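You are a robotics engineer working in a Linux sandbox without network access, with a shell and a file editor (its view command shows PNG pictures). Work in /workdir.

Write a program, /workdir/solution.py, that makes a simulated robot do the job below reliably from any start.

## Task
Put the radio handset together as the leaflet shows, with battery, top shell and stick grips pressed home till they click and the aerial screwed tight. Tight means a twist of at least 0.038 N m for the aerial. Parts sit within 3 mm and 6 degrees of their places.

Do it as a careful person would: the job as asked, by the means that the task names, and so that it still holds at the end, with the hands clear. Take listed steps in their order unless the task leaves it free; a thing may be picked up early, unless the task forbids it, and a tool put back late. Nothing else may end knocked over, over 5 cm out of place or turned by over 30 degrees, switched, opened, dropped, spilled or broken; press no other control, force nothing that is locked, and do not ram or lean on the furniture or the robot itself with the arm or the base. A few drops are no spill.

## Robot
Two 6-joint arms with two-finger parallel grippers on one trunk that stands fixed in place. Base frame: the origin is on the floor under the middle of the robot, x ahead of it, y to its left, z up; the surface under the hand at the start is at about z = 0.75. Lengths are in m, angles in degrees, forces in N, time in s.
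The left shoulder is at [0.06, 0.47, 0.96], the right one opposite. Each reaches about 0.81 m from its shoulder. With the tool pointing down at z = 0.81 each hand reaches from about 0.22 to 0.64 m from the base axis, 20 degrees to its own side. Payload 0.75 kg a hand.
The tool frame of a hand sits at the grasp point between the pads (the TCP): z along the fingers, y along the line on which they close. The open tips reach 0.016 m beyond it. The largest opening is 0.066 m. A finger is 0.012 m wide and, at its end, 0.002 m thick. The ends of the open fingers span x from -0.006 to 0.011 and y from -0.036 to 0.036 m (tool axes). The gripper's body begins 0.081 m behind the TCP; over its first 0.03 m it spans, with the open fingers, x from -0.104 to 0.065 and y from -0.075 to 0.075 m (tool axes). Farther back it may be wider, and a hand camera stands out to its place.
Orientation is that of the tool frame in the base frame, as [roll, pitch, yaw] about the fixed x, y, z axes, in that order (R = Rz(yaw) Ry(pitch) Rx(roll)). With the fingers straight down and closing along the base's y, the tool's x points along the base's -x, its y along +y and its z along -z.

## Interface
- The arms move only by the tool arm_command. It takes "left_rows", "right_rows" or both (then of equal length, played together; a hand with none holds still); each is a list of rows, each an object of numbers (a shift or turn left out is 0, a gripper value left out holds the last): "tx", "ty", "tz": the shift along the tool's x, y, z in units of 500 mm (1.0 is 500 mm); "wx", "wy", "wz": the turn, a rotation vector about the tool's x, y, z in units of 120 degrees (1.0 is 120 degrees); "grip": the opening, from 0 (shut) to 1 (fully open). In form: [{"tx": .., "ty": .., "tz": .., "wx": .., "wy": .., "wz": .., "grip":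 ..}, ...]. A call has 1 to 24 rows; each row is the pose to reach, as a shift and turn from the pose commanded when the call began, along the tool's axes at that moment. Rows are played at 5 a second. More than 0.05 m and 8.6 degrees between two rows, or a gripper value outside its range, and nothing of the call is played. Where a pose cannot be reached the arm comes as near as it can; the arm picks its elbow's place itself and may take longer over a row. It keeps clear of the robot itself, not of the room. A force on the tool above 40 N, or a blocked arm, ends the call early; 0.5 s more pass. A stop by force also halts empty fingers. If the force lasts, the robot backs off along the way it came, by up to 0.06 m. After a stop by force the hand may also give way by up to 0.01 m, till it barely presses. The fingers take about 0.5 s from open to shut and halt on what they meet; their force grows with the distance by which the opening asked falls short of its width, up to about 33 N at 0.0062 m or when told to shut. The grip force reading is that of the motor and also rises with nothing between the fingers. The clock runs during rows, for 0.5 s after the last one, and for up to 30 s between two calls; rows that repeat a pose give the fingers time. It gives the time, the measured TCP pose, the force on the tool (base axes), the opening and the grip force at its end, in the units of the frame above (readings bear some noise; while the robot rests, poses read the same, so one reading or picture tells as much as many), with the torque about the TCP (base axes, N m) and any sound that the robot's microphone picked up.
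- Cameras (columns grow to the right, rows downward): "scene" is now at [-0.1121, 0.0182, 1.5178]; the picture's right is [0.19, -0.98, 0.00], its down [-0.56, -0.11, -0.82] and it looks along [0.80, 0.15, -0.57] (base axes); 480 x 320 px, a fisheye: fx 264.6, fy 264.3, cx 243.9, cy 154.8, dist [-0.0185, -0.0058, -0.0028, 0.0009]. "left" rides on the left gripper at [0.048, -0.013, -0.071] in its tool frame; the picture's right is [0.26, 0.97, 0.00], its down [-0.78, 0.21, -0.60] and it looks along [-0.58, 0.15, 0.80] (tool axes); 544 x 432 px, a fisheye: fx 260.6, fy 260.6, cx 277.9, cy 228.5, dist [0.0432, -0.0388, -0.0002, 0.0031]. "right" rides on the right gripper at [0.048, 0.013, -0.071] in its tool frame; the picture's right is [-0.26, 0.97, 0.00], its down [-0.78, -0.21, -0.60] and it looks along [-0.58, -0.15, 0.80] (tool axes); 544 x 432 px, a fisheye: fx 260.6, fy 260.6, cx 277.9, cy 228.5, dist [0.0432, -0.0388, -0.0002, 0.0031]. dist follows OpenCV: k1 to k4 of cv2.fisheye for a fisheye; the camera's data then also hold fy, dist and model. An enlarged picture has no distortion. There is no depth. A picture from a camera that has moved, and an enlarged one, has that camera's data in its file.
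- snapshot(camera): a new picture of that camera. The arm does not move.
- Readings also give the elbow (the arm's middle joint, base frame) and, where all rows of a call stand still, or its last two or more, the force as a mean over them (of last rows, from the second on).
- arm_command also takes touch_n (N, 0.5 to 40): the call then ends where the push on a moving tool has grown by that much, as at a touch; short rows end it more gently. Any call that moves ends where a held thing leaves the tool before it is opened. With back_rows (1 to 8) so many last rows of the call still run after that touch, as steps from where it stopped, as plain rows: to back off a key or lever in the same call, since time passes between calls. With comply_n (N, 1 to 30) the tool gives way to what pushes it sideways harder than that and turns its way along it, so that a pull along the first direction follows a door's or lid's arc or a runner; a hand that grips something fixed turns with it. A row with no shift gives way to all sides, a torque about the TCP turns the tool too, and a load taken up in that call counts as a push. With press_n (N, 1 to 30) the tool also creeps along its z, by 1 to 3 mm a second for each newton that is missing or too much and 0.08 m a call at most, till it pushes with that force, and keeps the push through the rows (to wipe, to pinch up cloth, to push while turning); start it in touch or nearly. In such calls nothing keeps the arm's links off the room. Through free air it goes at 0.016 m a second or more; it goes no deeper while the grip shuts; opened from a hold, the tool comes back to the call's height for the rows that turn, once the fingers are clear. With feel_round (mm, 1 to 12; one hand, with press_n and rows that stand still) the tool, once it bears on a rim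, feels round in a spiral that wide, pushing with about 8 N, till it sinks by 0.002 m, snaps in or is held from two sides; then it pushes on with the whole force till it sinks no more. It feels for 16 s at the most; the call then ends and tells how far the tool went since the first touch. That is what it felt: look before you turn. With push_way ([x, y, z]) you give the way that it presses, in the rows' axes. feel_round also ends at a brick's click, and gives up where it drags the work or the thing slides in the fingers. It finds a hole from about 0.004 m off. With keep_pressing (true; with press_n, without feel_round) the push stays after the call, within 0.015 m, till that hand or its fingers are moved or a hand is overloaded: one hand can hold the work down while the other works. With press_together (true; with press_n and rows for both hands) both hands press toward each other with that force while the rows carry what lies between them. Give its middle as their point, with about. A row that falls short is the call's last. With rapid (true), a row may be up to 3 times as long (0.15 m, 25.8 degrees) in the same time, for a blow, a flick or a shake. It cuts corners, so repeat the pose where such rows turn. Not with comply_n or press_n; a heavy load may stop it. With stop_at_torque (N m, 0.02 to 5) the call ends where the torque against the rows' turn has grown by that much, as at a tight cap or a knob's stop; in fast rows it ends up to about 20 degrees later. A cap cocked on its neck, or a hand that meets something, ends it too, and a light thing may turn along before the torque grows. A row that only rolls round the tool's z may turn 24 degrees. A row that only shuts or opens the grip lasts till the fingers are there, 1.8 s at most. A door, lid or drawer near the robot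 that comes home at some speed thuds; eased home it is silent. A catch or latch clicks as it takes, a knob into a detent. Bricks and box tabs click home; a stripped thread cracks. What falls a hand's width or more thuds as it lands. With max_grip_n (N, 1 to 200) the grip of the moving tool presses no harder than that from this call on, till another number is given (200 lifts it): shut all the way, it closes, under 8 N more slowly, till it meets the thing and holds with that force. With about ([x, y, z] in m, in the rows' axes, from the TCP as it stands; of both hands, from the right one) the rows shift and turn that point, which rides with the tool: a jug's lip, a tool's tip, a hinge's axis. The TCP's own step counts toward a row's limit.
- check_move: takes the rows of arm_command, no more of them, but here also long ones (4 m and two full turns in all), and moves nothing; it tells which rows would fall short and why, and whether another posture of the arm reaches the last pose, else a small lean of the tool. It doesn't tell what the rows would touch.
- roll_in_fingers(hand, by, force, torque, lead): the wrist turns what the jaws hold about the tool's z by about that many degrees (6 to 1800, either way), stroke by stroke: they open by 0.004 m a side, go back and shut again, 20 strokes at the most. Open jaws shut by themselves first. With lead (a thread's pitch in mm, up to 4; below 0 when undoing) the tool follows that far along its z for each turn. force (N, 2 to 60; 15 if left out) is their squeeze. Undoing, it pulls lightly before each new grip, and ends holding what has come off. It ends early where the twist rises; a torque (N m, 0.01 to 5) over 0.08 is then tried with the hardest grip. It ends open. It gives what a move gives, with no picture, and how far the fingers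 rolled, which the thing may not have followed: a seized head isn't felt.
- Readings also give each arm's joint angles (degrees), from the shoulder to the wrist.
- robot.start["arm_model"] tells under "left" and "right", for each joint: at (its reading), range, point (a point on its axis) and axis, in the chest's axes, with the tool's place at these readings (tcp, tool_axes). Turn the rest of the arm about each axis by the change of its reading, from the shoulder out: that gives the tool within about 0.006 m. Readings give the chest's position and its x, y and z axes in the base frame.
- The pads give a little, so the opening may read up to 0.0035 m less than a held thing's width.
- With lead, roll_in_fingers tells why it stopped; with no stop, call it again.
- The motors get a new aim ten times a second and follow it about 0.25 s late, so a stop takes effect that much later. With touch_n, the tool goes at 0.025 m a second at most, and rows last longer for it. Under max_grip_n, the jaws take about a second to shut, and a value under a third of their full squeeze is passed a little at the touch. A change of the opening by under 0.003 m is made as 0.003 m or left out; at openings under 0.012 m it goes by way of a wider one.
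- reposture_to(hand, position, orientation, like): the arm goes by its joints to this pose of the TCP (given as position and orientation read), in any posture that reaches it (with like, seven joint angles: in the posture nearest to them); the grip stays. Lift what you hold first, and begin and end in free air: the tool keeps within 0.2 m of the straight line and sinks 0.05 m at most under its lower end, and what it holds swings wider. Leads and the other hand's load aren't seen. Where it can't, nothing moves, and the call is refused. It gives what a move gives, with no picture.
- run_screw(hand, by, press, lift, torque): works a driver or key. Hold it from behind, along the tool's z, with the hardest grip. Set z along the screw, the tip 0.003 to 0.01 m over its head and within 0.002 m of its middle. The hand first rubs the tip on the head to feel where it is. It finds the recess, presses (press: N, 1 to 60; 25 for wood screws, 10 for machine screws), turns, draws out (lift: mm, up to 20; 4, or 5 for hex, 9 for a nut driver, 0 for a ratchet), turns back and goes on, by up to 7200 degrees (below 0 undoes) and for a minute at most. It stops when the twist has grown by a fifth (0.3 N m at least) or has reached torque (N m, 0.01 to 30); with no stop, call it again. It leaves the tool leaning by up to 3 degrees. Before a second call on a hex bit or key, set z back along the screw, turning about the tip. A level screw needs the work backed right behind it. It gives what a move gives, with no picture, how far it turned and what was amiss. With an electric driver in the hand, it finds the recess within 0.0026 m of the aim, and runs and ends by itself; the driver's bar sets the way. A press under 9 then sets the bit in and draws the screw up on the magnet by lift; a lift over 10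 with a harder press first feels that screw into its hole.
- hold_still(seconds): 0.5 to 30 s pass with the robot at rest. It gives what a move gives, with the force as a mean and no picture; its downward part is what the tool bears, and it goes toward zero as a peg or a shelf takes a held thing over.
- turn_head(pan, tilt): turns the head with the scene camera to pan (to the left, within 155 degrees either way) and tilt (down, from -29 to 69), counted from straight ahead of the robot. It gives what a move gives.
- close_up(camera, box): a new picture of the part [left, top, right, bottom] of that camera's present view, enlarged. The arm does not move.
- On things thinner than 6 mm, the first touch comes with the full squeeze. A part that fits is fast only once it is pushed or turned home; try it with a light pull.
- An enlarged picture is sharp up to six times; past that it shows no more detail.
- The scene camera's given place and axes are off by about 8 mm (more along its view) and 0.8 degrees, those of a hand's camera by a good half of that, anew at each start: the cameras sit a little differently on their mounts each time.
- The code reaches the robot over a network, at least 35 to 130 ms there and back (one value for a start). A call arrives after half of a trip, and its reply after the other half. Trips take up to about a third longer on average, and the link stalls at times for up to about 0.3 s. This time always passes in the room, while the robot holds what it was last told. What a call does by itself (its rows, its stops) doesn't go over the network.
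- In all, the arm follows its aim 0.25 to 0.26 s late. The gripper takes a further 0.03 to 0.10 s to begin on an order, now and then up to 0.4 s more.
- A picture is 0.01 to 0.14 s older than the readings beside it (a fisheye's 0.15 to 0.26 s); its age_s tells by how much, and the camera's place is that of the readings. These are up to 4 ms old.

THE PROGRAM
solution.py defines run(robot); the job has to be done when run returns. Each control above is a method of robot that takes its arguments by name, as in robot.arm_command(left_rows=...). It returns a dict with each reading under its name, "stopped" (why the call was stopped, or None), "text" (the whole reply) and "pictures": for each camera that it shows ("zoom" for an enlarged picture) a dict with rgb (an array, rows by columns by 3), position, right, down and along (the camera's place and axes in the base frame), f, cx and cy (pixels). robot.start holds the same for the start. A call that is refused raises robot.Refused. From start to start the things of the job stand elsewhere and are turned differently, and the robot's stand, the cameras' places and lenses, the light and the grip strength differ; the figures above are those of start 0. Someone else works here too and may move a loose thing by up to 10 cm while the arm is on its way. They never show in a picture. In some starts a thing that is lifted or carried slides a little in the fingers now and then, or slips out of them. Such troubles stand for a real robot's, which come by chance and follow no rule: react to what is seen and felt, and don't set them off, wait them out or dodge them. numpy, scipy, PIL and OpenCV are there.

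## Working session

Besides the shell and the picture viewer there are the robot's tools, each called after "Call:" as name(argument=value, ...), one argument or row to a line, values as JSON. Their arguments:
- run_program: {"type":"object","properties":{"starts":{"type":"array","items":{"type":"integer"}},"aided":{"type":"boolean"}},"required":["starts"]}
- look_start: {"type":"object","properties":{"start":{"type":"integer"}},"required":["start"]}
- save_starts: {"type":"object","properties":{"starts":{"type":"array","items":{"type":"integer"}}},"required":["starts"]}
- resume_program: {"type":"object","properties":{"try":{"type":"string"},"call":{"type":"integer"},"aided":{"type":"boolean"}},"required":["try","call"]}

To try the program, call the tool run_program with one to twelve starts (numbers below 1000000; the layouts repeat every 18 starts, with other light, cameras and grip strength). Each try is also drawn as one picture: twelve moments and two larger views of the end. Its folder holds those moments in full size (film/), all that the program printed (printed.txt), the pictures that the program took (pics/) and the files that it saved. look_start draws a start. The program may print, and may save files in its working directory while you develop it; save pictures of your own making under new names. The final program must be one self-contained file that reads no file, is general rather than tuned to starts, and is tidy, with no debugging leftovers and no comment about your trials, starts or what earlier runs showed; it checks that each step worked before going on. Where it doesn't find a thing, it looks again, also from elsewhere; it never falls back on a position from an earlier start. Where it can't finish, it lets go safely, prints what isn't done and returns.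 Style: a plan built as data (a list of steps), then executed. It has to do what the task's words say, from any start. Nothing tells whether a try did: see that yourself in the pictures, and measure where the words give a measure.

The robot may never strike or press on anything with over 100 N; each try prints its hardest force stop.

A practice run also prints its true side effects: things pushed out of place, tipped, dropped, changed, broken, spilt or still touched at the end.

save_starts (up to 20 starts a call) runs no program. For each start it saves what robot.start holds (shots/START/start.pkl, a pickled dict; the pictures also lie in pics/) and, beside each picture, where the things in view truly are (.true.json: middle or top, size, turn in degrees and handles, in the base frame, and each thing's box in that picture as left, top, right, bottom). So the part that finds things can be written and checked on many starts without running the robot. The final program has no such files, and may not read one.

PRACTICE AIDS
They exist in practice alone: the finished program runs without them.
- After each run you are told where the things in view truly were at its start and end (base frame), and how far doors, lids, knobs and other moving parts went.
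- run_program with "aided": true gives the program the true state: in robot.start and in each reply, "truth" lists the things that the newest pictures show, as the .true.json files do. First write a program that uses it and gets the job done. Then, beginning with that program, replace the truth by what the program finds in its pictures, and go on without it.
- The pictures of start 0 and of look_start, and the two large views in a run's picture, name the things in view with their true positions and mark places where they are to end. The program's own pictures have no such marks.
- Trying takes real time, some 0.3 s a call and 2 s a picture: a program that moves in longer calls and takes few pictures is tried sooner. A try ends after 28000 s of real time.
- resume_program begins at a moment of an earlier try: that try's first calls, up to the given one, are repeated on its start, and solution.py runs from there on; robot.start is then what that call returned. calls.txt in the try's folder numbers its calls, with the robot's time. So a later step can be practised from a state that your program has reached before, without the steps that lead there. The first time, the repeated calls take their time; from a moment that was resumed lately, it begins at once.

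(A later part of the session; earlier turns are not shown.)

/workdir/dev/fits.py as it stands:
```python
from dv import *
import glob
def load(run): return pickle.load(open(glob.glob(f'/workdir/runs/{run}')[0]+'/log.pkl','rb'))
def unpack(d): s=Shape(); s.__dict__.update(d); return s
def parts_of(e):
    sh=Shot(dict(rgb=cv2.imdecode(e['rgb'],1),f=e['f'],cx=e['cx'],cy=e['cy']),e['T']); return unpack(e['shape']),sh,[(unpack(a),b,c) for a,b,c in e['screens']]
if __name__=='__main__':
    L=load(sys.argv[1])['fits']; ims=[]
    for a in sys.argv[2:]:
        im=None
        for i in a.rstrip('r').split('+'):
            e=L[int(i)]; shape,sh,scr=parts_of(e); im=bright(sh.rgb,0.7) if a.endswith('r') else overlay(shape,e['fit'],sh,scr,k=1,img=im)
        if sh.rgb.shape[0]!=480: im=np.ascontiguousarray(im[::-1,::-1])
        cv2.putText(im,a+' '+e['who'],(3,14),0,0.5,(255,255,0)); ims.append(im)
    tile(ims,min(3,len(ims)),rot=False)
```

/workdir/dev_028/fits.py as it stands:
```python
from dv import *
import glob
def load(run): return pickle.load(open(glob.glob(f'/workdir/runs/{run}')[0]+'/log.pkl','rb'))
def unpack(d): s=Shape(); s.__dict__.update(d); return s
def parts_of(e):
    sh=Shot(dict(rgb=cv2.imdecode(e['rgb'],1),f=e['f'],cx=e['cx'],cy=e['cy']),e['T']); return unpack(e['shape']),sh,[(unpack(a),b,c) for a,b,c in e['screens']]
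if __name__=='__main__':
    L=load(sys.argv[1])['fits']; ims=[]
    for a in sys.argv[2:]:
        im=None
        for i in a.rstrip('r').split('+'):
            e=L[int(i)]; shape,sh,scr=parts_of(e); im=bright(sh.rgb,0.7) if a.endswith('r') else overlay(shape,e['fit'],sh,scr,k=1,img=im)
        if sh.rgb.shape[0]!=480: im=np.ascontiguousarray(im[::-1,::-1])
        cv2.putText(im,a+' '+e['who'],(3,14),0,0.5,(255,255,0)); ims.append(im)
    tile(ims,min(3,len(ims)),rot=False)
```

```bash
cd /workdir/dev; cat arm.py; cat t40.py; cat l
```

```text
from shapes import *


# ---------------------------------------------------------------- arms

def about(axis, angle):
    """Turns about the y (1) or z (2) axis, for one angle or many."""
    a, b = (axis + 1) % 3, (axis + 2) % 3
    R = np.zeros(np.shape(angle) + (3, 3))
    R[..., axis, axis] = 1
    R[..., a, a] = R[..., b, b] = np.cos(angle)
    R[..., b, a] = np.sin(angle)
    R[..., a, b] = -R[..., b, a]
    return R


class Linkage:
    """Kinematics of one arm: base turn, shoulder, elbow and a three-joint wrist."""

    def __init__(self, model, chest):
        point, at = np.array(model["point"]), np.radians(model["at"])
        upper = point[3] - point[1]
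        outward = about(2, at[0] * model["axis"][0][2])[:, 0]
        self.shoulder = point[1] + chest
        self.upper, self.fore = np.linalg.norm(upper), np.linalg.norm(point[5] - point[3])
        self.hand = np.linalg.norm(model["tcp"] - point[5])
        self.bend = math.atan2(upper @ outward, upper[2]) - at[1]

    def forward(self, q):
        base = about(2, q[0])
        fore = base @ about(1, q[1] + q[2])
        R = fore @ about(2, q[3]) @ about(1, q[4]) @ about(2, q[5])
        elbow = self.shoulder + base @ about(1, q[1] + self.bend)[:, 2] * self.upper
        return pose(elbow + fore[:, 2] * self.fore + R[:, 2] * self.hand, R)

    def wrist(self, T):
        return T[..., :3, 3] - self.hand * T[..., :3, 2] - self.shoulder

    def inverse(self, T):
        """Joint angles for one pose or many."""
        x, y, z = np.moveaxis(self.wrist(T), -1, 0)
        cosine = (x * x + y * y + z * z - self.upper ** 2 - self.fore ** 2) / (2 * self.upper * self.fore)
        base, elbow = np.arctan2(y, x), np.arccos(np.clip(cosine, -1, 1))
        lift = np.arctan2(np.hypot(x, y), z) - np.arctan2(self.fore * np.sin(elbow), self.upper + self.fore * np.cos(elbow))
        M = about(1, -lift - elbow) @ about(2, -base) @ T[..., :3, :3]
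        return np.stack([base, lift - self.bend, elbow + self.bend, np.arctan2(M[..., 1, 2], M[..., 0, 2]),
                         np.arccos(np.clip(M[..., 2, 2], -1, 1)), np.arctan2(M[..., 2, 1], -M[..., 2, 0])], -1)


def lens_pixels(lens, T, points):
    """Where points fall in the full fisheye picture of a camera at pose T."""
    local = carry(inv(T), np.atleast_2d(points))
    radius = np.maximum(np.hypot(local[:, 0], local[:, 1]), 1e-9)
    angle = np.arctan2(radius, local[:, 2])
    bent = angle * (1 + sum(k * angle ** (2 * n + 2) for n, k in enumerate(lens["dist"])))
    return local[:, :2] * (bent / radius)[:, None] * (lens["f"], lens["fy"]) + (lens["cx"], lens["cy"])


def eased(rows):
    """Shares of a way, one for each row, slower at both ends."""
    speeds = [0.5] + [1.0] * int(rows - 0.001) + [0.5, 0.2] if rows > 0.5 else [1.0, 0.5] if rows > 0.1 else [1.0]
    return np.cumsum(speeds) / sum(speeds)


class Failure(Exception):
    """A move did not work and has to be begun anew."""


class Rig:
    """The robot and its latest readings."""

    def __init__(self, robot):
        self.robot, self.readings, self.clicks = robot, dict(robot.start), 0
        self.arms = [Arm(self, "left"), Arm(self, "right")]

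    def call(self, name, **arguments):
        try:
            reply = getattr(self.robot, name)(**arguments)
        except self.robot.Refused as refusal:
            raise Failure(f"the robot refused a call ({refusal})")
        self.readings.update(reply)
        self.clicks += sum(reply["text"].count(sound) for sound in ("snap", "click"))
        return reply

    def enlarge(self, camera, T, points, margin):
        """An enlarged picture round the points, from a camera believed to be at pose T."""
        lens = self.robot.start["pictures"][camera]
        size = np.array(lens["rgb"].shape[1::-1])
        pixels = np.clip(lens_pixels(lens, T, points), 0, size)
        half = np.maximum(np.ptp(pixels, axis=0) / 2 + margin, 35)
        middle = np.clip((pixels.min(0) + pixels.max(0)) / 2, 35, size - 35)
        box = np.r_[np.maximum(middle - half, 0), np.minimum(middle + half, size)]
        return self.call("close_up", camera=camera, box=[int(v) for v in box])["pictures"]["zoom"]


FRICTION = np.radians([0.3, 0.75, 0.48, 0.2, 0.13, 0.27])
STIFFNESS = np.array([70, 265, 227, 40, 37, 25])
SAG = np.array([0, -0.015, -0.008, 0, 0, 0])


class Arm:
    """One arm, moved by its joint angles, with friction and the errors of its readings allowed for."""

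    def __init__(self, rig, side):
        start = rig.robot.start
        self.rig, self.side = rig, side
        self.linkage = Linkage(start["arm_model"][side], np.array(start["chest position"]))
        self.aim, self.opening, self.anchored = self.read(), OPENING, False
        self.mount = inv(self.aim) @ camera_pose(start["pictures"][side])
        self.errors, self.sightings, self.wood = np.zeros((3, 6)), [], None
        self.bias, self.friction = np.zeros(6), FRICTION.copy()
        self.doubt = np.diag(np.r_[np.full(6, 0.01), 0.3 * FRICTION]) ** 2

    def reading(self, name):
        return self.rig.readings[f"{self.side}_{name}"]

    def read(self):
        return pose(self.reading("position"), rpy(*self.reading("orientation")))

    @property
    def q(self):
        return self.linkage.inverse(self.read())

    @property
    def tool(self):
        return self.tool_at(self.q)

    @property
    def camera(self):
        return self.tool @ self.mount @ step(self.errors[2])

    def tool_at(self, q):
        return step(self.errors[0]) @ self.linkage.forward(q + self.errors[1])

    def joints_for(self, T):
        return self.linkage.inverse(inv(step(self.errors[0])) @ T) - self.errors[1]

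    def calibrate(self, seen, fixture):
        """Fit the errors of the arm's foot, joints and camera to all sightings of the fixture."""
        self.sightings.append((self.q, inv(self.camera) @ seen))
        expected = np.r_[[0.012] * 3, [0.015] * 3, [0.03] * 6, [0.0003] * 3, [0.003] * 3]

        def misses(scaled):
            foot, joints, camera = (scaled * expected).reshape(3, 6)
            before, after = step(foot), self.mount @ step(camera)
            gaps = [gap(fixture, before @ self.linkage.forward(q + joints) @ after @ view) for q, view in self.sightings]
            return np.r_[np.ravel(np.array(gaps) / ([0.0005] * 3 + [0.005] * 3)), scaled]

        self.errors = (least_squares(misses, self.errors.ravel() / expected, loss="soft_l1", f_scale=2).x * expected).reshape(3, 6)

    def look(self, points, margin=12):
        """An enlarged picture round the points from the hand's camera."""
        return Shot(self.rig.enlarge(self.side, self.camera, points, margin), self.camera, self.wood)

    def send(self, commands, **options):
        """Play joint commands as rows. Returns whether all of them were played."""
        poses, last = [], self.aim
        for q in commands:
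            goal = self.linkage.forward(q)
            change = gap(last, goal)
            n = int(max(np.linalg.norm(change[:3]) / 0.049, np.linalg.norm(change[3:]) / math.radians(8.5))) + 1
            poses += [last @ step(change * (k + 1) / n) for k in range(n)]
            last = goal
        return all(self.play(poses[first:first + 24], **options) for first in range(0, len(poses), 24))

    def play(self, poses, **options):
        rows = [dict(zip(("tx", "ty", "tz", "wx", "wy", "wz"), (gap(self.aim, T) * ([2] * 3 + [1.5 / np.pi] * 3)).round(7).tolist()),
                     grip=self.opening / OPENING) for T in poses]
        reply = self.rig.call("arm_command", **{self.side + "_rows": rows}, **options)
        if reply["stopped"] or "out of reach" in reply["text"]:
            self.aim, self.anchored = self.read(), False
            self.doubt[:6, :6] += np.diag(FRICTION ** 2)
            return False
        self.aim = poses[-1]
        return True

    def anchor(self):
        """Name the commanded pose outright, in free air. At the start and after a stop it is known only roughly."""
        if not self.anchored:
            with contextlib.suppress(Failure):
                orientation = Rotation.from_matrix(self.aim[:3, :3]).as_euler("xyz", degrees=True)
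                self.anchored = not self.rig.call("reposture_to", hand=self.side, position=self.aim[:3, 3].tolist(), orientation=orientation.tolist(),
                                                  like=list(self.reading("joint angles")))["stopped"]
                self.bias = SAG.copy()

    def grip(self, opening, **options):
        self.opening = min(opening, OPENING)
        self.play([self.aim] * 2, **options)
        return self.reading("width")

    def follow(self, path, free=True):
        """Go through the joint angles of path. Each joint is led by its friction and ends unloaded."""
        start = at = self.q
        way, commands = np.zeros(6), []
        for q in path:
            way, at = np.where(np.abs(q - at) > 0.0002, np.sign(q - at), way), q
            commands.append(q + self.bias + way * self.friction)
        done = self.send(commands + commands[-1:] * 2 + [at + self.bias])
        if done and free:
            self.learn(at, way, np.linalg.norm(at - start))
        return done

    def learn(self, goal, way, travel):
        """Update the joints' bias and friction from where they came to rest."""
        read, q = self.read(), self.q
        spread = self.linkage.inverse(np.array([read @ step(d) for d in np.diag([0.0003] * 3 + [0.002] * 3)])) - q
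        noise = spread.T @ spread + np.diag(np.where(way, 0.0005, 1.0) ** 2)
        self.doubt[:6, :6] += np.eye(6) * ((0.004 * travel) ** 2 + 0.0001 ** 2)
        H = np.c_[np.eye(6), np.diag(way)]
        gain = self.doubt @ H.T @ np.linalg.inv(H @ self.doubt @ H.T + noise)
        change = gain @ np.clip(goal - q, -0.015, 0.015)
        self.bias, self.friction = self.bias + change[:6], np.clip(self.friction + change[6:], 0.4 * FRICTION, 2 * FRICTION)
        self.doubt -= gain @ H @ self.doubt

    def line(self, T, pace=1.0, start=None):
        """Joint angles that take the tool along a straight line to T, one for each row."""
        first, last = self.q if start is None else start, self.joints_for(T)
        A = self.tool_at(first)
        swing = turn_of(inv(A) @ T @ pose(R=about(2, first[5] - last[5])))
        rows = max(np.linalg.norm(T[:3, 3] - A[:3, 3]) / 0.04, (np.linalg.norm(swing) + abs(last[5] - first[5])) / 0.14) / pace
        shares = eased(rows)
        path = self.joints_for(np.array([pose(A[:3, 3] + s * (T[:3, 3] - A[:3, 3]), A[:3, :3] @ turn(s * swing)) for s in shares]))
        path[:, 5] = first[5] + shares * (last[5] - first[5])
        return list(path)

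    def jacobian(self, q, point):
        """How a point of the tool frame shifts, and the tool turns, for each joint."""
        T = self.tool_at(q)
        others = [self.tool_at(q + d) for d in np.eye(6) * 1e-5]
        return np.array([np.r_[carry(U, point) - carry(T, point), turn_of(U @ inv(T))] for U in others]).T / 1e-5

    def finely(self, T, point):
        """Joint angles that bring a point of the tool frame to its place at pose T, leaving the coarsest joints at rest."""
        q, joints, weights = self.q, [1, 3, 4, 5], np.array([1, 1, 1, 0.01, 0.01, 0.04])
        for _ in range(3):
            at = self.tool_at(q)
            miss = np.r_[carry(T, point) - carry(at, point), turn_of(T @ inv(at))]
            q[joints] += np.linalg.lstsq(self.jacobian(q, point)[:, joints] * weights[:, None], miss * weights, rcond=None)[0]
        return q

    def miss(self, T, point):
        return carry(T, point) - carry(self.tool, point)

    def nudge(self, T, point, free=True):
        q = self.q
        goal = self.finely(T, point)
        return self.follow([q + s * (goal - q) for s in eased(np.linalg.norm(self.miss(T, point)) / 0.008)], free)

    def steer(self, T, point, tolerance):
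        """Aim with the wrist alone, until the shoulder alone could lower the point to its place at pose T."""
        for _ in range(5):
            q, goal = self.q, self.finely(T, point)
            goal[1] = q[1]
            aside = self.jacobian(q, point) @ (goal - q)
            if np.linalg.norm(aside[:2]) + 0.02 * abs(aside[5]) < tolerance:
                break
            self.follow([goal])

    def lower(self, point, depth, free=False):
        """Lower a point of the tool frame with the shoulder alone. Returns how far it fell short."""
        q, height = self.q, carry(self.tool, point)[2]
        way = np.eye(6)[1] * -depth / self.jacobian(q, point)[2, 1]
        self.follow([q + share * way for share in eased(abs(depth) / 0.003)], free)
        return carry(self.tool, point)[2] - height + depth

    def spin(self, angle, stride=23):
        """Turn the last joint alone to this angle, by at most stride degrees in a row. Returns whether it got there."""
        way = math.radians(angle) - self.linkage.inverse(self.aim)[5]
        rows = int(abs(math.degrees(way)) / stride) + 1
        poses = [self.aim @ pose(R=about(2, way * (k + 1) / rows)) for k in range(rows)]
        return all(self.play(poses[first:first + 24]) for first in range(0, rows, 24))

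    def relax(self):
        self.send([self.q + self.bias] * 2)

    def push(self, q, point, forces):
        """Bear straight down through a point of the tool frame, with one of the forces in each row."""
        lead = -self.jacobian(q, point)[2] / STIFFNESS
        return self.send([q + self.bias + lead * force for force in forces])
from hs import *
b,shots,mk=head_setup('036_start228')
for n,z in (('battery',(0,48.5,3.2)),('circuit board',(0,-21,10.8)),('lamp button',(0,-21,14.9))): b.seat(b.parts[n],pose(np.array(z)*MM))
fs=sorted(glob.glob('/workdir/runs/036_start228/pics/*zoom.png'))[-30:]
head=[(f,p) for f,p in [(f,loadpic(f[:-4])) for f in fs] if p['position'][2]>1.3]
p=b.parts['top shell']; ims=[]; g=b.ground()
for f,pc in head[:14]:
    sh=mk(pc,b.wood); out=[]
    for m in patches(p,sh,g):
        s,T=identify(p,sh,m,g)
        out.append(((carry(inv(b.fixture)@T,p.centre)*1e3).round().astype(int).tolist(),Rotation.from_matrix(T[:3,:3]).as_euler('xyz',degrees=True).round().tolist(),'%.2f'%s))
        if len(ims)<2: ims.append(overlay(p.shape,T,sh,k=1))
    print(f[-12:-9],out)
sh=mk(head[1][1],b.wood); im=sh.rgb.copy(); im[tinted(sh,p.tint)]=(0,0,255); tile(ims+[im],3,rot=False)
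#!/bin/sh
for d in /workdir/runs/$1*; do echo "## $d"; grep -E "${3:-FAILURE|TEXT|>> [^c]|Error|File|REAL}" $d/log.txt | grep -v -E "heard: snap$|arm_command stops so far" | cut -c1-130 | head -${2:-14}; done
```

```bash
cd /workdir/dev; cat geo.py; cat shapes.py
```

```text
import contextlib
import math
from dataclasses import dataclass, field

import cv2
import numpy as np
from scipy.optimize import least_squares
from scipy.spatial import ConvexHull
from scipy.spatial.transform import Rotation

MM = 0.001


# ---------------------------------------------------------------- poses

def pose(p=(0, 0, 0), R=None):
    T = np.eye(4)
    T[:3, 3] = p
    if R is not None:
        T[:3, :3] = R
    return T


def rpy(roll=0.0, pitch=0.0, yaw=0.0):
    return Rotation.from_euler("xyz", [roll, pitch, yaw], degrees=True).as_matrix()


def turn(vector):
    return Rotation.from_rotvec(vector).as_matrix()


def turn_of(R):
    return Rotation.from_matrix(R[:3, :3]).as_rotvec()


def inv(T):
    return pose(-T[:3, :3].T @ T[:3, 3], T[:3, :3].T)


def carry(T, points):
    return np.asarray(points) @ T[:3, :3].T + T[:3, 3]


def step(twist):
    return pose(twist[:3], turn(twist[3:]))


def gap(A, B):
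    """The shift and turn that lead from pose A to pose B, in A's axes."""
    D = inv(A) @ B
    return np.r_[D[:3, 3], turn_of(D)]


def unit(v):
    v = np.asarray(v, float)
    return v / np.maximum(np.linalg.norm(v, axis=-1, keepdims=True), 1e-12)


def shifted(T, offset):
    return pose(T[:3, 3] + offset, T[:3, :3])


DOWN = rpy(180, 0, 180)


# ---------------------------------------------------------------- shapes

def outline(width, length, radius=0.0, centre=(0, 0), pieces=4):
    """Corners of a rectangle with rounded corners, counter-clockwise."""
    points = []
    for k, (sx, sy) in enumerate(((1, 1), (-1, 1), (-1, -1), (1, -1))):
        for a in np.radians(90 * k + np.linspace(0, 90, pieces + 1 if radius else 1)):
            points.append((sx * (width / 2 - radius) + radius * math.cos(a), sy * (length / 2 - radius) + radius * math.sin(a)))
    return np.array(points) + centre


def circle(radius, centre=(0, 0), pieces=24):
    a = np.linspace(0, 2 * np.pi, pieces, endpoint=False)
    return np.c_[np.cos(a), np.sin(a)] * radius + centre


def level(points, z):
    return np.c_[points, np.full(len(points), z)]


class Shape:
    """The edges that a camera can find on a thing, and the convex solids that hide edges. Built in mm."""

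    def __init__(self, spacing=1.5):
        self.spacing, self.freedoms = spacing, 6
        self.points, self.tangents = np.zeros((0, 3)), np.zeros((0, 3))
        self.rounds, self.solids, self.corners = np.zeros((0, 8)), [], []

    def line(self, a, b):
        a, b = np.array(a, float), np.array(b, float)
        n = max(1, int(np.linalg.norm(b - a) / self.spacing + 0.47))
        along = (np.arange(n)[:, None] + 0.5) / n
        self.points = np.r_[self.points, (a + along * (b - a)) * MM]
        self.tangents = np.r_[self.tangents, np.tile(unit(b - a), (n, 1))]

    def path(self, corners):
        for a, b in zip(corners[:-1], corners[1:]):
            self.line(a, b)

    def loop(self, corners, z):
        self.path(level(np.r_[corners, corners[:1]], z))

    def ring(self, radius, z, centre=(0, 0)):
        rim = circle(1.0, pieces=max(10, int(2 * np.pi * radius / self.spacing + 0.47)))
        self.points = np.r_[self.points, level(rim * radius + centre, z) * MM]
        self.tangents = np.r_[self.tangents, level(rim[:, ::-1] * (-1, 1), 0)]

    def solid(self, corners):
        corners = np.array(corners, float) * MM
        self.corners.append(corners)
        self.solids.append(np.unique(ConvexHull(corners).equations.round(6), axis=0))

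    def prism(self, corners, bottom, top, foot=True):
        self.solid(np.r_[level(corners, bottom), level(corners, top)])
        self.loop(corners, top)
        if foot:
            self.loop(corners, bottom)
        if len(corners) == 4:
            for x, y in corners:
                self.line((x, y, bottom), (x, y, top))

    def cone(self, a, b, first, last):
        """A round surface from a to b with these radii at its ends. Its outline depends on the view."""
        a, b = np.array(a, float), np.array(b, float)
        n = int(np.linalg.norm(b - a) / self.spacing + 0.47)
        along = (np.arange(n)[:, None] + 0.5) / max(n, 1)
        taper = (last - first) / np.linalg.norm(b - a)
        self.rounds = np.r_[self.rounds, np.c_[(a + along * (b - a)) * MM, np.tile(unit(b - a), (n, 1)),
                                               (first + along * (last - first)) * MM, np.full(n, taper)]]

    def turned(self, profile, centre=(0, 0), rings=None):
        """A round body from its (radius, height) corners, of which all or those listed in rings show as edges."""
        for k, (r, z) in enumerate(profile):
            if rings is None or k in rings:
                self.ring(r, z, centre)
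        for (r0, z0), (r1, z1) in zip(profile[:-1], profile[1:]):
            if z1 - z0 > 0.2:
                self.solid(np.r_[level(circle(r0, centre, 12), z0), level(circle(r1, centre, 12), z1)])
                self.cone((*centre, z0), (*centre, z1), r0, r1)

    def add(self, other, T):
        """Take in another shape that stands at pose T."""
        self.points = np.r_[self.points, carry(T, other.points)]
        self.tangents = np.r_[self.tangents, other.tangents @ T[:3, :3].T]
        middle, axis, sizes = np.split(other.rounds, [3, 6], axis=1)
        self.rounds = np.r_[self.rounds, np.c_[carry(T, middle), axis @ T[:3, :3].T, sizes]]
        self.corners += [carry(T, corners) for corners in other.corners]
        self.solids += [planes @ inv(T) for planes in other.solids]
        return self

    def edges(self, eye):
        """Edge points and tangents, with the outlines of the round surfaces as seen from eye."""
        middle, axis, radius, taper = np.split(self.rounds, [3, 6, 7], axis=1)
        height = ((eye - middle) * axis).sum(1, keepdims=True)
        out = eye - middle - height * axis
        cosine = (radius + taper * height) / np.maximum(np.linalg.norm(out, axis=1, keepdims=True), 1e-9)
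        keep = np.abs(cosine[:, 0]) < 0.98
        points, tangents = [self.points], [self.tangents]
        for sign in (1, -1):
            side = cosine * unit(out) + sign * np.sqrt(np.maximum(1 - cosine ** 2, 0)) * np.cross(axis, unit(out))
            points.append((middle + radius * side)[keep])
            tangents.append(unit(axis + taper * side)[keep])
        return np.concatenate(points), np.concatenate(tangents)

    def first_hits(self, eye, points, margin=0.0):
        """At what share of the way from eye to each point one of the solids, grown by margin, is met."""
        shares = np.full(len(points), np.inf)
        for planes in self.solids:
            start = planes[:, :3] @ eye + planes[:, 3] - margin
            slope = (points - eye) @ planes[:, :3].T
            at = -start / np.where(np.abs(slope) < 1e-12, 1e-12, slope)
            enter = np.where(slope < 0, at, 0).max(1)
            leave = np.where(slope >= 0, at, 1).min(1)
            shares = np.minimum(shares, np.where(enter < leave, enter, np.inf))
        return shares

    def hides(self, eye, points, margin=-0.1 * MM):
        return self.first_hits(eye, points, margin) < 1


# ---------------------------------------------------------------- pictures

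class Shot:
    """An enlarged picture with the pose of its camera (x right, y down, z along the view) and the colour it gives the board."""

    def __init__(self, picture, T=None, wood=None):
        self.rgb, self.wood = picture["rgb"], wood
        self.smooth = cv2.GaussianBlur(self.rgb.astype(np.float32), (0, 0), 0.9)
        self.f, self.centre = picture["f"], np.array([picture["cx"], picture["cy"]])
        self.T = camera_pose(picture) if T is None else T
        self.size = np.array(self.rgb.shape[1::-1])

    def project(self, points):
        local = carry(inv(self.T), points)
        return self.f * local[..., :2] / np.maximum(local[..., 2:], 1e-4) + self.centre

    def ray(self, pixel):
        pixel = np.asarray(pixel, float)
        local = np.concatenate([(pixel - self.centre) / self.f, np.ones_like(pixel[..., :1])], -1)
        return unit(local @ self.T[:3, :3].T)

    def on_level(self, pixel, z):
        ray = self.ray(pixel)
        return self.T[:3, 3] + ray * ((z - self.T[2, 3]) / ray[..., 2:])

    def inside(self, pixels, border=3):
        return ((pixels > border) & (pixels < self.size - 1 - border)).all(-1)

    def sample(self, pixels):
        grid = pixels.astype(np.float32)
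        return cv2.remap(self.smooth, grid[..., 0], grid[..., 1], cv2.INTER_LINEAR, borderMode=cv2.BORDER_REPLICATE)

    def edges_across(self, pixels, normals, reach, keep=4):
        """Offsets along the normals (px) and strengths of the clearest edges near each pixel."""
        offsets = np.arange(-reach - 2, reach + 3)
        across = pixels[:, None] + offsets[None, :, None] * normals[:, None]
        along = normals[:, None, ::-1] * (-1, 1)
        profile = sum(self.sample(across + k * along) for k in (-3, -1.5, 0, 1.5, 3)) / 5
        change = (profile[:, 2:] - profile[:, :-2]) / 2
        slope = np.sqrt((change ** 2).mean(-1) + 3 * change.var(-1))
        before, peak, after = slope[:, :-2], slope[:, 1:-1], slope[:, 2:]
        strength = np.where((peak > before) & (peak >= after), peak / (0.7 + 0.012 * profile[:, 2:-2].mean(-1)), 0)
        place = offsets[2:-2] + 0.5 * (before - after) / np.minimum(before - 2 * peak + after, -1e-6)
        best = np.argsort(-strength, 1)[:, :keep]
        return np.take_along_axis(place, best, 1), np.take_along_axis(strength, best, 1)


def camera_pose(picture):
    axes = np.array([picture["right"], picture["down"], picture["along"]], float).T
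    return pose(picture["position"], Rotation.from_matrix(axes).as_matrix())


def seen_edges(shape, T, shot, screens=()):
    """The shape's edge points in view: their indices, points, pixels and normals in the picture."""
    eye = carry(inv(T), shot.T[:3, 3])
    points, tangents = shape.edges(eye)
    world = carry(T, points)
    pixels = shot.project(world)
    along = shot.project(carry(T, points + 1e-4 * tangents)) - pixels
    depth = (world - shot.T[:3, 3]) @ shot.T[:3, 2]
    index = np.flatnonzero(shot.inside(pixels) & (depth > 0.02) & (np.linalg.norm(along, axis=1) * depth > 3e-5 * shot.f))
    index = index[~shape.hides(eye, points[index])]
    for other, place, margin in screens:
        index = index[~other.hides(carry(inv(place), shot.T[:3, 3]), carry(inv(place), world[index]), margin)]
    return index, points[index], pixels[index], unit(along[index])[:, ::-1] * (-1, 1)


def slopes(points, normals, T, shot):
    """How far each point moves along its normal (px) for a small shift and turn of the shape."""
    local = inv(shot.T) @ T
    at = carry(local, points)
    push = np.c_[normals, -(normals * at[:, :2]).sum(1) / at[:, 2]] * (shot.f / at[:, 2:]) @ local[:3, :3]
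    return np.c_[push, np.cross(points, push)]


def nearest_edges(miss, strength, scale):
    """For each point, the offset of its likeliest edge and how much to trust it."""
    trust = np.clip(strength - 1, 0, 3) / 3 * np.exp(-0.5 * (miss / scale) ** 2)
    pick = trust.argmax(1)[:, None]
    return np.take_along_axis(miss, pick, 1)[:, 0], np.take_along_axis(trust, pick, 1)[:, 0]


def belief(shift, tilt, spin=None):
    """How firmly a fit is held to its guess, from the errors expected in mm and degrees."""
    return np.diag(1 / np.r_[np.broadcast_to(shift, 3) * MM, np.radians(np.r_[np.broadcast_to(tilt, 2), tilt if spin is None else spin])] ** 2)


def about_vertical(stiffness, T):
    """A belief that is meant for the room's axes, in the axes of pose T."""
    axes = np.kron(np.eye(2), T[:3, :3])
    return axes.T @ stiffness @ axes


def across_sight(T, shot, shift):
    """A belief that lets a thing at pose T move across the line of sight alone, by about shift mm."""
    sight, stiffness = unit(carry(inv(T), shot.T[:3, 3])), belief(shift, 0.03)
    stiffness[:3, :3] += np.outer(sight, sight) / (0.03 * MM) ** 2
    return stiffness


def slid(T, eye, rise):
    """The pose moved along the line of sight, so that it rises by this much."""
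    sight = eye - T[:3, 3]
    return shifted(T, sight * rise / sight[2])


LOOSE = belief(30, 20)


def refine(shape, T, shots, screens=(), guess=None, stiffness=LOOSE, scales=(5, 2.5, 1.2, 0.8)):
    """Lay the shape's edges on the pictures' edges. Returns the pose, the share of edges found and the information."""
    guess = T if guess is None else guess
    share, information = 0.0, np.zeros((6, 6))
    for scale in scales:
        found = []
        for shot in shots:
            _, points, pixels, normals = seen_edges(shape, T, shot, screens)
            if len(points):
                found.append((shot, points, pixels, normals) + shot.edges_across(pixels, normals, int(2.5 * scale + 2)))
        if sum(len(f[1]) for f in found) < 12:
            return T, 0.0, np.zeros((6, 6))
        for _ in range(5):
            information, pull, trusts = np.zeros((6, 6)), np.zeros(6), []
            for shot, points, pixels, normals, place, strength in found:
                moved = ((shot.project(carry(T, points)) - pixels) * normals).sum(1)
                miss, trust = nearest_edges(place - moved[:, None], strength, scale)
                J = slopes(points, normals, T, shot)
                weighted = J.T * trust / (2 * scale) ** 2
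                information += weighted @ J
                pull += weighted @ miss
                trusts.append(trust)
            n = shape.freedoms
            change = np.linalg.solve((information + stiffness)[:n, :n], (pull + stiffness @ gap(T, guess))[:n])
            T = T @ step(np.r_[change, np.zeros(6 - n)])
        share = np.concatenate(trusts).mean()
    return T, share, information


def edge_maps(shot, shrink):
    """Edge strength of the shrunken picture for eight directions."""
    small = cv2.resize(shot.smooth, None, fx=1 / shrink, fy=1 / shrink, interpolation=cv2.INTER_AREA)
    gx, gy = (cv2.Sobel(small, cv2.CV_32F, dx, 1 - dx) / 8 for dx in (1, 0))
    floor = 1.0 + 0.03 * cv2.blur(small.mean(-1), (3, 3))
    maps = []
    for a in np.arange(8) * np.pi / 8:
        across, along = (np.sqrt((g ** 2).mean(-1) + 3 * g.var(-1)) for g in (gx * math.cos(a) + gy * math.sin(a), gy * math.cos(a) - gx * math.sin(a)))
        strength = np.clip((across - 1.5 * along) / floor - 0.3, 0, 1).astype(np.float32)
        maps.append(cv2.GaussianBlur(strength, (0, 0), 0.8) - 0.6 * cv2.GaussianBlur(strength, (0, 0), 4))
    return maps


def directions(normals):
    return np.round(np.arctan2(normals[:, 1], normals[:, 0]) * 8 / np.pi).astype(int) % 8


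def candidates(shape, T, shot, screens, reach, rolls=(0,), ranges=(1,), keep=3):
    """Poses within reach (m) across the line of sight at which the shape's edges fall on edges of the picture."""
    eye = shot.T[:3, 3]
    _, points, pixels, _ = seen_edges(shape, T, shot, screens)
    if len(points) < 12:
        return []
    middle = carry(T, points.mean(0))
    sight, distance = unit(middle - eye), np.linalg.norm(middle - eye)
    shrink = int(np.clip(np.ptp(pixels, axis=0).max() / 110, 1, 4))
    r = int(min(reach * shot.f / distance, 200) / shrink) + 1
    maps = [np.pad(m, r + 1) for m in edge_maps(shot, shrink)]
    peaks = []
    for roll in rolls:
        for factor in ranges:
            trial = pose(eye + (middle - eye) * factor, turn(sight * math.radians(roll))) @ pose(-middle) @ T
            _, points, pixels, normals = seen_edges(shape, trial, shot, screens)
            every = max(1, len(points) // 250)
            cells = np.round((pixels[::every] + 0.5) / shrink - 0.5).astype(int)
            score = np.zeros((2 * r + 1, 2 * r + 1), np.float32)
            for (u, v), b in zip(cells, directions(normals[::every])):
                score += maps[b][v + 1:v + 2 * r + 2, u + 1:u + 2 * r + 2]
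            score /= max(len(cells), 12)
            tops = np.argwhere((score == cv2.dilate(score, np.ones((5, 5)))) & (score > max(0.7 * score.max(), 0)))
            peaks += [(score[v, u], trial, (np.array([u, v]) - r) * shrink) for v, u in tops]
    poses = []
    for _, trial, shift in sorted(peaks, key=lambda p: -p[0]):
        at = carry(trial, carry(inv(T), middle))
        moved = shifted(trial, eye + shot.ray(shot.project(at) + shift) * np.linalg.norm(at - eye) - at)
        if all(np.linalg.norm(gap(moved, other) * (1, 1, 1, 0.03, 0.03, 0.03)) > 0.0015 for other in poses):
            poses.append(moved)
        if len(poses) == keep:
            break
    return poses


def shaken(shape, fit, shots, screens, guess, stiffness):
    """The best of a fit and of fits begun beside it, in the directions that the pictures tell least about."""
    T, _, information = fit
    size = np.r_[1, 1, 1, [1 / np.ptp(shape.points, axis=0).max()] * 3]
    locked = np.diag(1e12 * (np.arange(6) >= shape.freedoms))
    values, ways = np.linalg.eigh((information + stiffness + locked) * np.outer(size, size))
    spread = math.sqrt(sum(len(seen_edges(shape, T, shot, screens)[0]) for shot in shots))
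    nudges = [sign * min(spread / math.sqrt(value), 0.008) * way * size for value, way in zip(values[:3], ways.T) for sign in (1, -1)]
    return max([fit] + [refine(shape, T @ step(n), shots, screens, guess, stiffness, (2, 1.2)) for n in nudges], key=lambda f: f[1])


def locate(shape, T, shots, screens=(), reach=0.01, rolls=(0,), ranges=(1,), stiffness=LOOSE, keep=3):
    """The best fit of the shape within reach of pose T: pose, share of edges found, information."""
    starts = [T] + candidates(shape, T, shots[0], screens, reach, rolls, ranges, keep)
    fits = [refine(shape, start, shots, screens, T, stiffness, scales) for start in starts for scales in ((6, 3, 1.2), (2, 1.2))]
    fit = shaken(shape, max(fits, key=lambda f: f[1]), shots, screens, T, stiffness)
    return refine(shape, fit[0], shots, screens, T, stiffness, (1.2, 0.9))


def sweep(shape, shot, xs, ys, z, yaws):
    """The pose on a level grid at which the shape's edges fall best on those of the picture."""
    maps, spots = np.array(edge_maps(shot, 2)), np.array([(x, y, z) for x in xs for y in ys])
    best = []
    for yaw in yaws:
        R = rpy(yaw=yaw)
        _, points, _, normals = seen_edges(shape, pose(spots.mean(0), R), shot)
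        cells = np.clip((shot.project(points @ R.T + spots[:, None]) + 0.5) / 2, 0, np.array(maps.shape[:0:-1]) - 1).astype(int)
        score = maps[directions(normals), cells[..., 1], cells[..., 0]].mean(1)
        best.append((score.max(), pose(spots[score.argmax()], R)))
    return max(best, key=lambda b: b[0])[1]
from geo import *


# ---------------------------------------------------------------- the parts, in mm, turned as the leaflet shows them

BOARD = outline(250, 520, centre=(-10, 0))
BOARD_HEIGHT = 14
TABLE = 0.75


def board_shape():
    """The board with its two rails."""
    shape = Shape(8)
    shape.prism(BOARD, -BOARD_HEIGHT, 0, foot=False)
    for y in (148, 192):
        shape.prism(outline(48, 6, centre=(35, y)), 0, 8)
    return shape


def pegs_shape():
    shape = Shape(8)
    for centre in ((-75, -127), (-75, -172), (-40, -222)):
        shape.prism(outline(5, 5, centre=centre), 0, 7)
    return shape


def blocks_shape():
    """The blocks that hold the lower shell on the board, with a little play."""
    shape = Shape(2)
    for side in (1, -1):
        for centre, size in [((side * 33.3, y), (10.9, 21.7)) for y in (57.9, 0, -57.9)] + [((0, side * 86.2), (21.7, 10.9))]:
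            shape.prism(outline(*size, centre=centre), 0, 8.45)
            shape.ring(2.2, 9, centre)
    return shape


def lower_shell_shape():
    shape = Shape(2)
    outer, inner = outline(54, 160, 9.1), outline(48.9, 154.9, 6.5)
    for k in range(len(outer)):
        wall = np.array([outer[k - 1], outer[k], inner[k], inner[k - 1]])
        shape.solid(np.r_[level(wall, 0), level(wall, 13.7)])
    shape.solid(np.r_[level(inner, 0), level(inner, 2.8)])
    for corners, z in ((outer, 13.7), (inner, 13.7), (inner, 2.8), (outer, 0)):
        shape.loop(corners, z)
    for side in (1, -1):
        shape.turned([(4, 2.8), (4, 10.8), (1.96, 10.8), (1.96, 15.75)], (side * 13, -21 + side * 34))
        shape.turned([(3, 2.8), (3, 10.8)], (-side * 13, -21 + side * 34))
        for y in (29.2, 67.6):
            shape.prism(outline(1.85, 9.5, centre=(side * 14.5, y)), 2.8, 6.7)
        for y in (22, -66):
            shape.prism(outline(3.4, 8.1, centre=(side * 22.7, y)), 2.8, 16)
    shape.prism(outline(30.8, 2.5, centre=(0, 23)), 2.8, 6.7)
    shape.turned([(4.45, 2.8), (4.45, 25.3), (2, 25.3), (2, 33.8), (1.2, 35)], (0, -69), rings=(0, 1, 2, 3))
    return shape


def battery_shape():
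    shape = Shape(1.5)
    core = outline(24, 42.8, centre=(0, -1.6))
    shape.solid(np.concatenate([level(outline(24 + 2 * r, 42.8 + 2 * r, r, (0, -1.6), 2), 8.5 + side * z)
                                for r, z in ((1, 7.5), (0.7, 8.2), (0.01, 8.5)) for side in (1, -1)]))
    for k in range(4):
        for a, b in (((*core[k - 1], 1), (*core[k], 1)), ((*core[k - 1], 16), (*core[k], 16)), ((*core[k], 1), (*core[k], 16))):
            shape.cone(a, b, 1, 1)
    shape.line((-12, 11.85, 17), (12, 11.85, 17))
    shape.path([(-12.8, 11.85, 16.8), (-12.8, 20.6, 16.8), (12.8, 20.6, 16.8), (12.8, 11.85, 16.8)])
    for x, radius in ((-6.3, 2.9), (6.3, 3.7)):
        shape.add(round_shape([(radius, 20.8), (radius, 24)], rings=(1,), spacing=1.5), pose((x * MM, 0, 8.5 * MM), rpy(-90)))
    return shape


def circuit_board_shape():
    shape = Shape(1.5)
    shape.prism(outline(38, 80, 2.66, pieces=2), 0, 1.6, foot=False)
    for side in (1, -1):
        centre = (0, side * 22.95)
        shape.ring(2.24, 1.6, (side * 13, side * 34))
        shape.prism(outline(15.2, 15.2, centre=centre), 1.6, 11.8, foot=False)
        shape.prism(outline(3.8, 9.75, centre=(-9.5, centre[1])), 2.3, 10.95)
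        shape.ring(4.96, 12.1, centre)
        shape.turned([(2.2, 14.5), (2.2, 28.25), (1.3, 29.15)], centre, rings=(1, 2))
    shape.prism(outline(6.8, 6.8), 1.6, 4.1)
    shape.turned([(2, 4.1), (2, 10.2)])
    shape.prism(outline(5, 18, centre=(13.45, 0)), 1.6, 3.3, foot=False)
    shape.turned([(2.5, 1.6), (2.5, 9.1)], (-13.95, -12))
    return shape


def top_shell_shape():
    shape = Shape(2)
    shape.prism(outline(54, 160, 9), 0, 13.6)
    shape.loop(outline(29.9, 56, centre=(0, 45.2)), 13.6)
    for y in (2, -44):
        shape.ring(9.9, 14.1, (0, y))
        shape.ring(6.15, 14.1, (0, y))
    shape.ring(6.35, 13.6, (0, -21))
    shape.ring(2.5, 13.6, (0, -69))
    return shape


def round_shape(profile, rings=None, spacing=1.0):
    """A body of which no picture tells the turn about its axis."""
    shape = Shape(spacing)
    shape.turned(profile, rings=rings)
    shape.freedoms = 5
    return shape


def bead_shape():
    """The top of the aerial, round the middle of its bead."""
    return round_shape([(2, -14), (2, -2.3), (3.3, -2.3), (3.3, 2.2), (0.9, 3.7)], (2, 3), 0.5)


def leaflet_shape():
    """A card that leans back on its stand."""
    shape = Shape(8)
    face = [(-92, -210, 0), (56, -210, 265), (56, 210, 265), (-92, 210, 0)]
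    shape.path(face + face[:1])
    shape.solid(face + [(96, -210, 0), (96, 210, 0)])
    return shape


# ---------------------------------------------------------------- the hand, in mm in the tool frame

OPENING = 0.066
PAD = np.array([2.9, 0, 13.8]) * MM
FINGER_TIP = np.array([(8.2, -0.1, 16.45), (-1.65, -0.15, 16.3), (-1.6, 1.5, 17.5), (7.9, 1.5, 17.5)])
FINGER_WAIST = np.array([(15.35, 3.95, -21.7), (-15.2, 3.6, -21.7), (-15, 18.4, -21.7), (15.75, 18.4, -21.7)])
FINGER_WINDOW = np.array([(-5.45, 3.8, -21.7), (1.9, 1.7, -1.2), (5.85, 3.8, -21.7)])
HAND_BODY = [((-36, 36), (-77, 77), (-135, -80)), ((-105, -36), (-26, 26), (-150, -78)), ((28, 67), (-32, 32), (-115, -58)),
             ((-45, 45), (-45, 45), (-220, -135))]


def fingers_shape(opening):
    shape = Shape(1)
    root = 2 * FINGER_WAIST - FINGER_TIP
    for side in (1, -1):
        tip, waist, window, far = ((p + (0, opening / MM / 2, 0)) * (1, side, 1) for p in (FINGER_TIP, FINGER_WAIST, FINGER_WINDOW, root))
        shape.solid(np.r_[tip, far])
        shape.path([waist[1], tip[1], tip[0], tip[3], waist[3]])
        shape.path(window)
    return shape


def finger_points(opening):
    """Points on the outside of both fingers."""
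    corners = [FINGER_TIP + share * (FINGER_WAIST - FINGER_TIP) for share in np.r_[0:0.5:0.1, 0.5:2.5:0.25]]
    points = np.concatenate([c + share * (np.roll(c, 1, 0) - c) for c in corners for share in (0, 0.33, 0.67)])
    points[:, 1] = np.minimum(points[:, 1], 30) + opening / MM / 2
    return np.r_[points, points * (1, -1, 1)] * MM


def body_points():
    """Points on the outside of the gripper's body and wrist."""
    points = []
    for box in HAND_BODY:
        grid = np.stack(np.meshgrid(*[np.linspace(a, b, int((b - a) / 14) + 2) for a, b in box]), -1).reshape(-1, 3)
        points.append(grid[((grid == np.min(box, 1)) | (grid == np.max(box, 1))).any(1)])
    return np.concatenate(points) * MM
```

```bash
cd /workdir/dev; cat hs.py; tail -60 /workdir/runs/036_start228/log.txt | grep -v "   J " | cut -c1-200; python3 t40.py
```

```text
from fits import *
from world import *
import glob
def head_setup(run):
    L=load(run)['fits']; e=[e for e in L if e['who']=='find_fixture'][-1]; T=e['fit']; eye=e['T'][:3,3]
    upright=pose(eye,turn(np.cross(T[:3,2],UP)))@pose(-eye); corr=pose((0.764-(upright@T)[2,3])*UP)@upright
    b=Bench(None); b.fixture=corr@T; b.correction=corr
    fs=sorted(glob.glob(f'/workdir/runs/{run}/pics/*zoom.png')); pics=[loadpic(f[:-4]) for f in fs[:16]]
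    mk=lambda p,w=None:Shot(p,corr@camera_pose(p),w)
    b.wood=wood_colour([mk(pics[0])],b.fixture)
    return b,[mk(p,b.wood) for p in pics],mk
if __name__=='__main__':
    b,shots,mk=head_setup(sys.argv[1]); print(b.wood); g=b.ground(); ims=[]
    for name in ('lamp button','first stick grip'):
        p=b.parts[name]
        for k in range(4,14):
            sh=shots[k]; ps=list(patches(p,sh,g))
            if ps: print(name,k,[(int(m.sum()),round(identify(p,sh,m,g)[0],2)) for m in ps])
        im=shots[4].rgb.copy(); m=tinted(shots[4],p.tint); im[m]=(0,0,255); ims.append(cv2.resize(im[120:320,100:300],None,fx=3,fy=3,interpolation=cv2.INTER_NEAREST))
    print((shots[4].smooth[288,148]/b.wood),(shots[4].smooth[173,210]/b.wood),(shots[4].smooth[146,242]/b.wood))
    tile(ims,2,rot=False)
 923.7  find top shell False
 923.7  find top shell False
 923.7  >> scan right
 932.4  find top shell False
 932.4  >> scan right
 936.4  find top shell False
 936.4  >> scan right
 940.3  find top shell False
 940.3  >> scan right
 943.8  find top shell False
 948.1  >> scan left
 952.6  find top shell False
 952.6  >> scan left
 956.8  find top shell False
 962.0  >> scan right
 965.6  find top shell False
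 965.6  >> scan right
 969.2  find top shell False
 969.2   FAILURE the top shell is not to be found @ find bring click
 974.1  find top shell False
 974.1  find top shell False
 974.1  >> scan right
 982.9  find top shell False
 982.9  >> scan right
 986.9  find top shell False
 986.9  >> scan right
 990.9  find top shell False
 990.9  >> scan right
 994.5  find top shell False
 999.0  >> scan left
1003.5  find top shell False
1003.5  >> scan left
1007.8  find top shell False
1013.2  >> scan right
1016.6  find top shell False
1016.6  >> scan right
1020.2  find top shell False
1020.2   FAILURE the top shell is not to be found @ find bring click
640 [([200, 250, 9], [-10.0, 4.0, -170.0], '0.12'), ([-94, 4, 11], [-3.0, 4.0, 147.0], '0.69')]
641 [([-95, 4, 12], [-4.0, 4.0, 147.0], '0.71')]
642 [([-94, 3, 11], [-2.0, 4.0, 147.0], '0.77')]
643 [([-94, 3, 11], [-2.0, 4.0, 147.0], '0.78')]
644 []
645 [([-94, 4, 11], [-3.0, 4.0, 147.0], '0.72')]
646 []
647 []
648 []
649 [([-76, 38, 19], [-0.0, -3.0, -35.0], '0.41')]
650 [([205, 276, 4], [7.0, -4.0, 6.0], '0.11')]
651 []
652 [([-94, 3, 11], [-2.0, 4.0, 147.0], '0.78')]
653 [([-95, 3, 11], [-2.0, 4.0, 147.0], '0.75')]
```

```bash
cd /workdir/dev; grep -n -E "find |FAILURE|=====|>> " /workdir/runs/036_start228/log.txt | cut -c1-200 | sed -n 1,70p
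```

```text
5:  10.8 ===== click battery cpu 6
6:  10.8  find battery (array([-61.3, 191.2,   0.3]), array([ -0. ,  -0. , 103.7]))
7:  10.8  find circuit board (array([ 36. , 170.3,   6.7]), array([ 0. , -0. , -0.1]))
8:  10.8  find lamp button (array([-106.4,   28.9,    0.3]), array([ 0.,  0., -0.]))
9:  10.8  find top shell (array([  54.7, -240.5,    0.3]), array([ 0., -0., -6.]))
10:  10.8  find first stick grip (array([-110. ,  202.1,    0.3]), array([ 0., -0.,  0.]))
11:  10.8  find second stick grip (array([ -24.6, -266.5,   -8.8]), array([-0., -0.,  0.]))
12:  10.8  find aerial (array([ -39.8, -222.6,    0.2]), array([-0., -0.,  0.]))
13:  10.8  >> calibrate left
36:  92.1   watch 9 0.78 0.73 find [-1.1  0.9 19.5  0.2 -0.7 -0.3] in hand [-0.1 -0.3 24.9]
38:  94.8   watch 11 0.81 0.70 find [-0.9 -1.1 11.3  0.4  1.1  0.4] in hand [-0.1  0.2 24.8]
40:  97.5   watch 13 0.86 0.70 find [ 0.8  0.   5.  -0.2 -0.   0.2] in hand [-0.1  0.1 24.8]
51: 110.1   watch 15 0.86 0.65 find [ 0.1 -0.2  1.3 -0.8  0.3  0.3] in hand [-0.1  0.2 24.9]
54: 113.0   watch 17 0.86 0.61 find [-0.   0.3 -0.  -0.8  0.8  0.1] in hand [-0.   0.2 24.9]
58: 117.1  >> inspect left
62: 125.7 ===== lay circuit board cpu 36
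77: 157.7   watch 25 0.74 0.71 find [-1.4  1.2 22.7  4.7  0.2 -0.1] in hand [21.6 -1.6 30.3]
79: 161.4   watch 27 0.77 0.66 find [ 1.2 -0.6 11.2 -0.3  0.2  0.4] in hand [21.6 -1.6 30.4]
81: 164.1   watch 29 0.78 0.72 find [ 0.9  1.5  8.9  0.2 -0.1 -0.1] in hand [21.5 -1.6 30.4]
90: 174.6   watch 31 0.78 0.68 find [ 0.4 -0.4  4.6 -0.2  0.2  0.1] in hand [21.5 -1.6 30.5]
92: 177.3   watch 33 0.78 0.65 find [ 0.1 -0.1  9.5  0.2  0.2  0.2] in hand [21.6 -1.6 30.4]
100: 186.3   watch 35 0.79 0.69 find [ 0.4 -0.6  0.8  0.2 -0.1 -0.1] in hand [21.5 -1.6 30.5]
102: 189.5   watch 37 0.76 0.65 find [-0.5  0.4  0.3  0.   0.6 -0.1] in hand [21.7 -1.6 30.2]
106: 194.0 ===== lay lamp button cpu 47
108: 203.8  >> calibrate right
121: 238.5   FAILURE the lamp button is not where it was @ sight pick new
123: 247.4  find lamp button (array([-106.4,   28.9,    0.3]), array([0., 0., 0.]))
127: 255.5   FAILURE the lamp button is not where it was @ sight pick new
129: 264.7  find lamp button (array([-106.4,   28.8,    0.2]), array([0., 0., 0.]))
133: 272.7   FAILURE the lamp button is not where it was @ sight pick new
135: 281.9  find lamp button (array([-106.4,   28.9,    0.3]), array([0., 0., 0.]))
139: 290.1   FAILURE the lamp button is not where it was @ sight pick new
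141: 299.2  find lamp button (array([-106.4,   28.9,    0.3]), array([0., 0., 0.]))
151: 320.3   watch 53 0.57 0.61 find [ -1.3  -2.2  27.6  -0.    1.1 135.2] in hand [ 3.4  0.1 23.6]
153: 324.4   watch 56 0.58 0.63 find [ -0.4   0.6  15.    0.2   0.  135.3] in hand [ 3.4  0.  23.5]
155: 328.4   watch 59 0.57 0.61 find [  1.1  -0.3  10.4  -0.5  -0.4 135.3] in hand [ 3.4  0.  23.5]
164: 340.5   watch 62 0.58 0.62 find [  0.3   1.2   8.1  -0.3  -1.  135.2] in hand [ 3.3 -0.  23.5]
166: 344.6   watch 65 0.58 0.61 find [  0.9   0.8  10.5  -0.1  -0.2 135.3] in hand [ 2.6 -0.2 24.8]
176: 358.1   watch 68 0.55 0.58 find [ -0.7  -0.    0.5   0.5   1.7 135.1] in hand [ 2.5 -0.2 24.8]
178: 362.4   watch 71 0.56 0.58 find [ -0.6  -0.   -0.2   0.5   1.  135.1] in hand [ 2.5 -0.3 24.8]
182: 368.2 ===== click top shell cpu 85
193: 397.3   watch 77 0.91 0.67 find [-44.   -1.6  38.8  -0.4   1.1   0. ] in hand [35.6 -0.3 27.7]
195: 402.9   watch 79 0.92 0.63 find [ 0.3  0.8 22.4 -4.1  1.1  0.3] in hand [34.2 -0.3 30.3]
197: 406.6   watch 81 0.91 0.66 find [ 1.   2.8 19.7  0.5 -0.4  0.3] in hand [34.2 -0.2 30.2]
199: 409.7   watch 83 0.92 0.65 find [ 0.9  0.1 13.8  0.1 -0.2 -0.1] in hand [34.2 -0.3 30.3]
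206: 418.4   watch 85 0.91 0.62 find [ 1.   0.5 13.2  0.5 -0.3  0.1] in hand [34.4 -0.3 30. ]
213: 427.8   watch 87 0.92 0.62 find [-1.6 -4.  13.8  2.3 -2.6  1.3] in hand [35.8  0.2 26.9]
215: 431.4   watch 89 0.92 0.53 find [ 1.2 -0.8 14.   0.1 -0.2 -0. ] in hand [35.8  0.2 26.8]
224: 443.0   watch 91 0.93 0.56 find [ 1.1  0.9 13.3  0.6 -0.6  0.3] in hand [35.8  0.2 26.9]
226: 446.1   watch 93 0.92 0.55 find [-0.7 -0.3 14.2 -0.   0.2  0. ] in hand [35.8  0.2 26.8]
231: 452.4   watch 95 0.93 0.60 find [ 1.9  1.8 13.2  0.5 -0.7  0.5] in hand [35.9  0.2 26.6]
233: 455.7   watch 97 0.93 0.57 find [ 0.8  0.4 13.7  0.2 -0.4  0.1] in hand [36.   0.2 26.5]
240: 464.6   watch 99 0.93 0.63 find [ 1.5  1.9 13.5  0.5 -0.5  0. ] in hand [36.   0.2 26.3]
242: 467.8   watch 101 0.92 0.58 find [ 0.6  0.1 13.6  0.1 -0.3  0.2] in hand [36.1  0.2 26.3]
251: 479.5   watch 103 0.93 0.60 find [ 1.4  1.5 13.3  0.6 -0.9  0.2] in hand [36.2  0.2 26.1]
253: 482.7   watch 105 0.92 0.55 find [ 1.2  0.3 13.7  0.3 -0.1 -0.3] in hand [36.2  0.2 26. ]
257: 487.5   watch 107 0.91 0.56 find [ 0.8 -0.6 13.4  0.4 -0.  -0.1] in hand [36.3  0.2 25.7]
264: 497.0   watch 109 0.91 0.55 find [-1.2 -4.4 13.5  0.9 -1.2  1. ] in hand [36.9  0.3 24. ]
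266: 500.6   watch 111 0.90 0.57 find [ 0.8 -1.5 13.8  0.2 -0.  -0.2] in hand [37.   0.3 24. ]
275: 512.4   watch 113 0.91 0.53 find [ 1.   0.3 13.6  0.6 -0.3  0.4] in hand [37.   0.3 23.9]
282: 521.9   watch 115 0.91 0.53 find [-1.  -3.1 13.2  0.8 -1.3  1.4] in hand [37.4  0.5 22.5]
284: 525.4   watch 117 0.92 0.53 find [ 0.7 -0.  13.9  0.3 -0.1  0. ] in hand [37.5  0.5 22.2]
290: 533.1   watch 119 0.90 0.50 find [ 0.7  1.1 13.5  0.6 -0.7  0.3] in hand [37.6  0.5 22. ]
292: 536.1   FAILURE the top shell does not go into its place @ insert bring click
293: 538.0  >> put_aside right
294: 538.0  >> set_down right
301: 560.8  find top shell (array([-89.8,   1.4,   0.4]), array([   0.,    0., -180.]))
313: 587.2   watch 124 0.94 0.44 find [-45.1  -0.4  40.5  -0.7   1.    0.1] in hand [ 7.4 -0.2 21.7]
315: 593.1   watch 126 0.93 0.00 find [ 1.8 -1.1 28.2 -0.7  1.1  0. ] in hand [ 7.4 -0.2 21.7]
317: 595.6   watch 128 0.92 0.51 find [ 1.   1.9 16.9  0.3 -0.4  0.3] in hand [ 7.4 -0.2 21.7]
```

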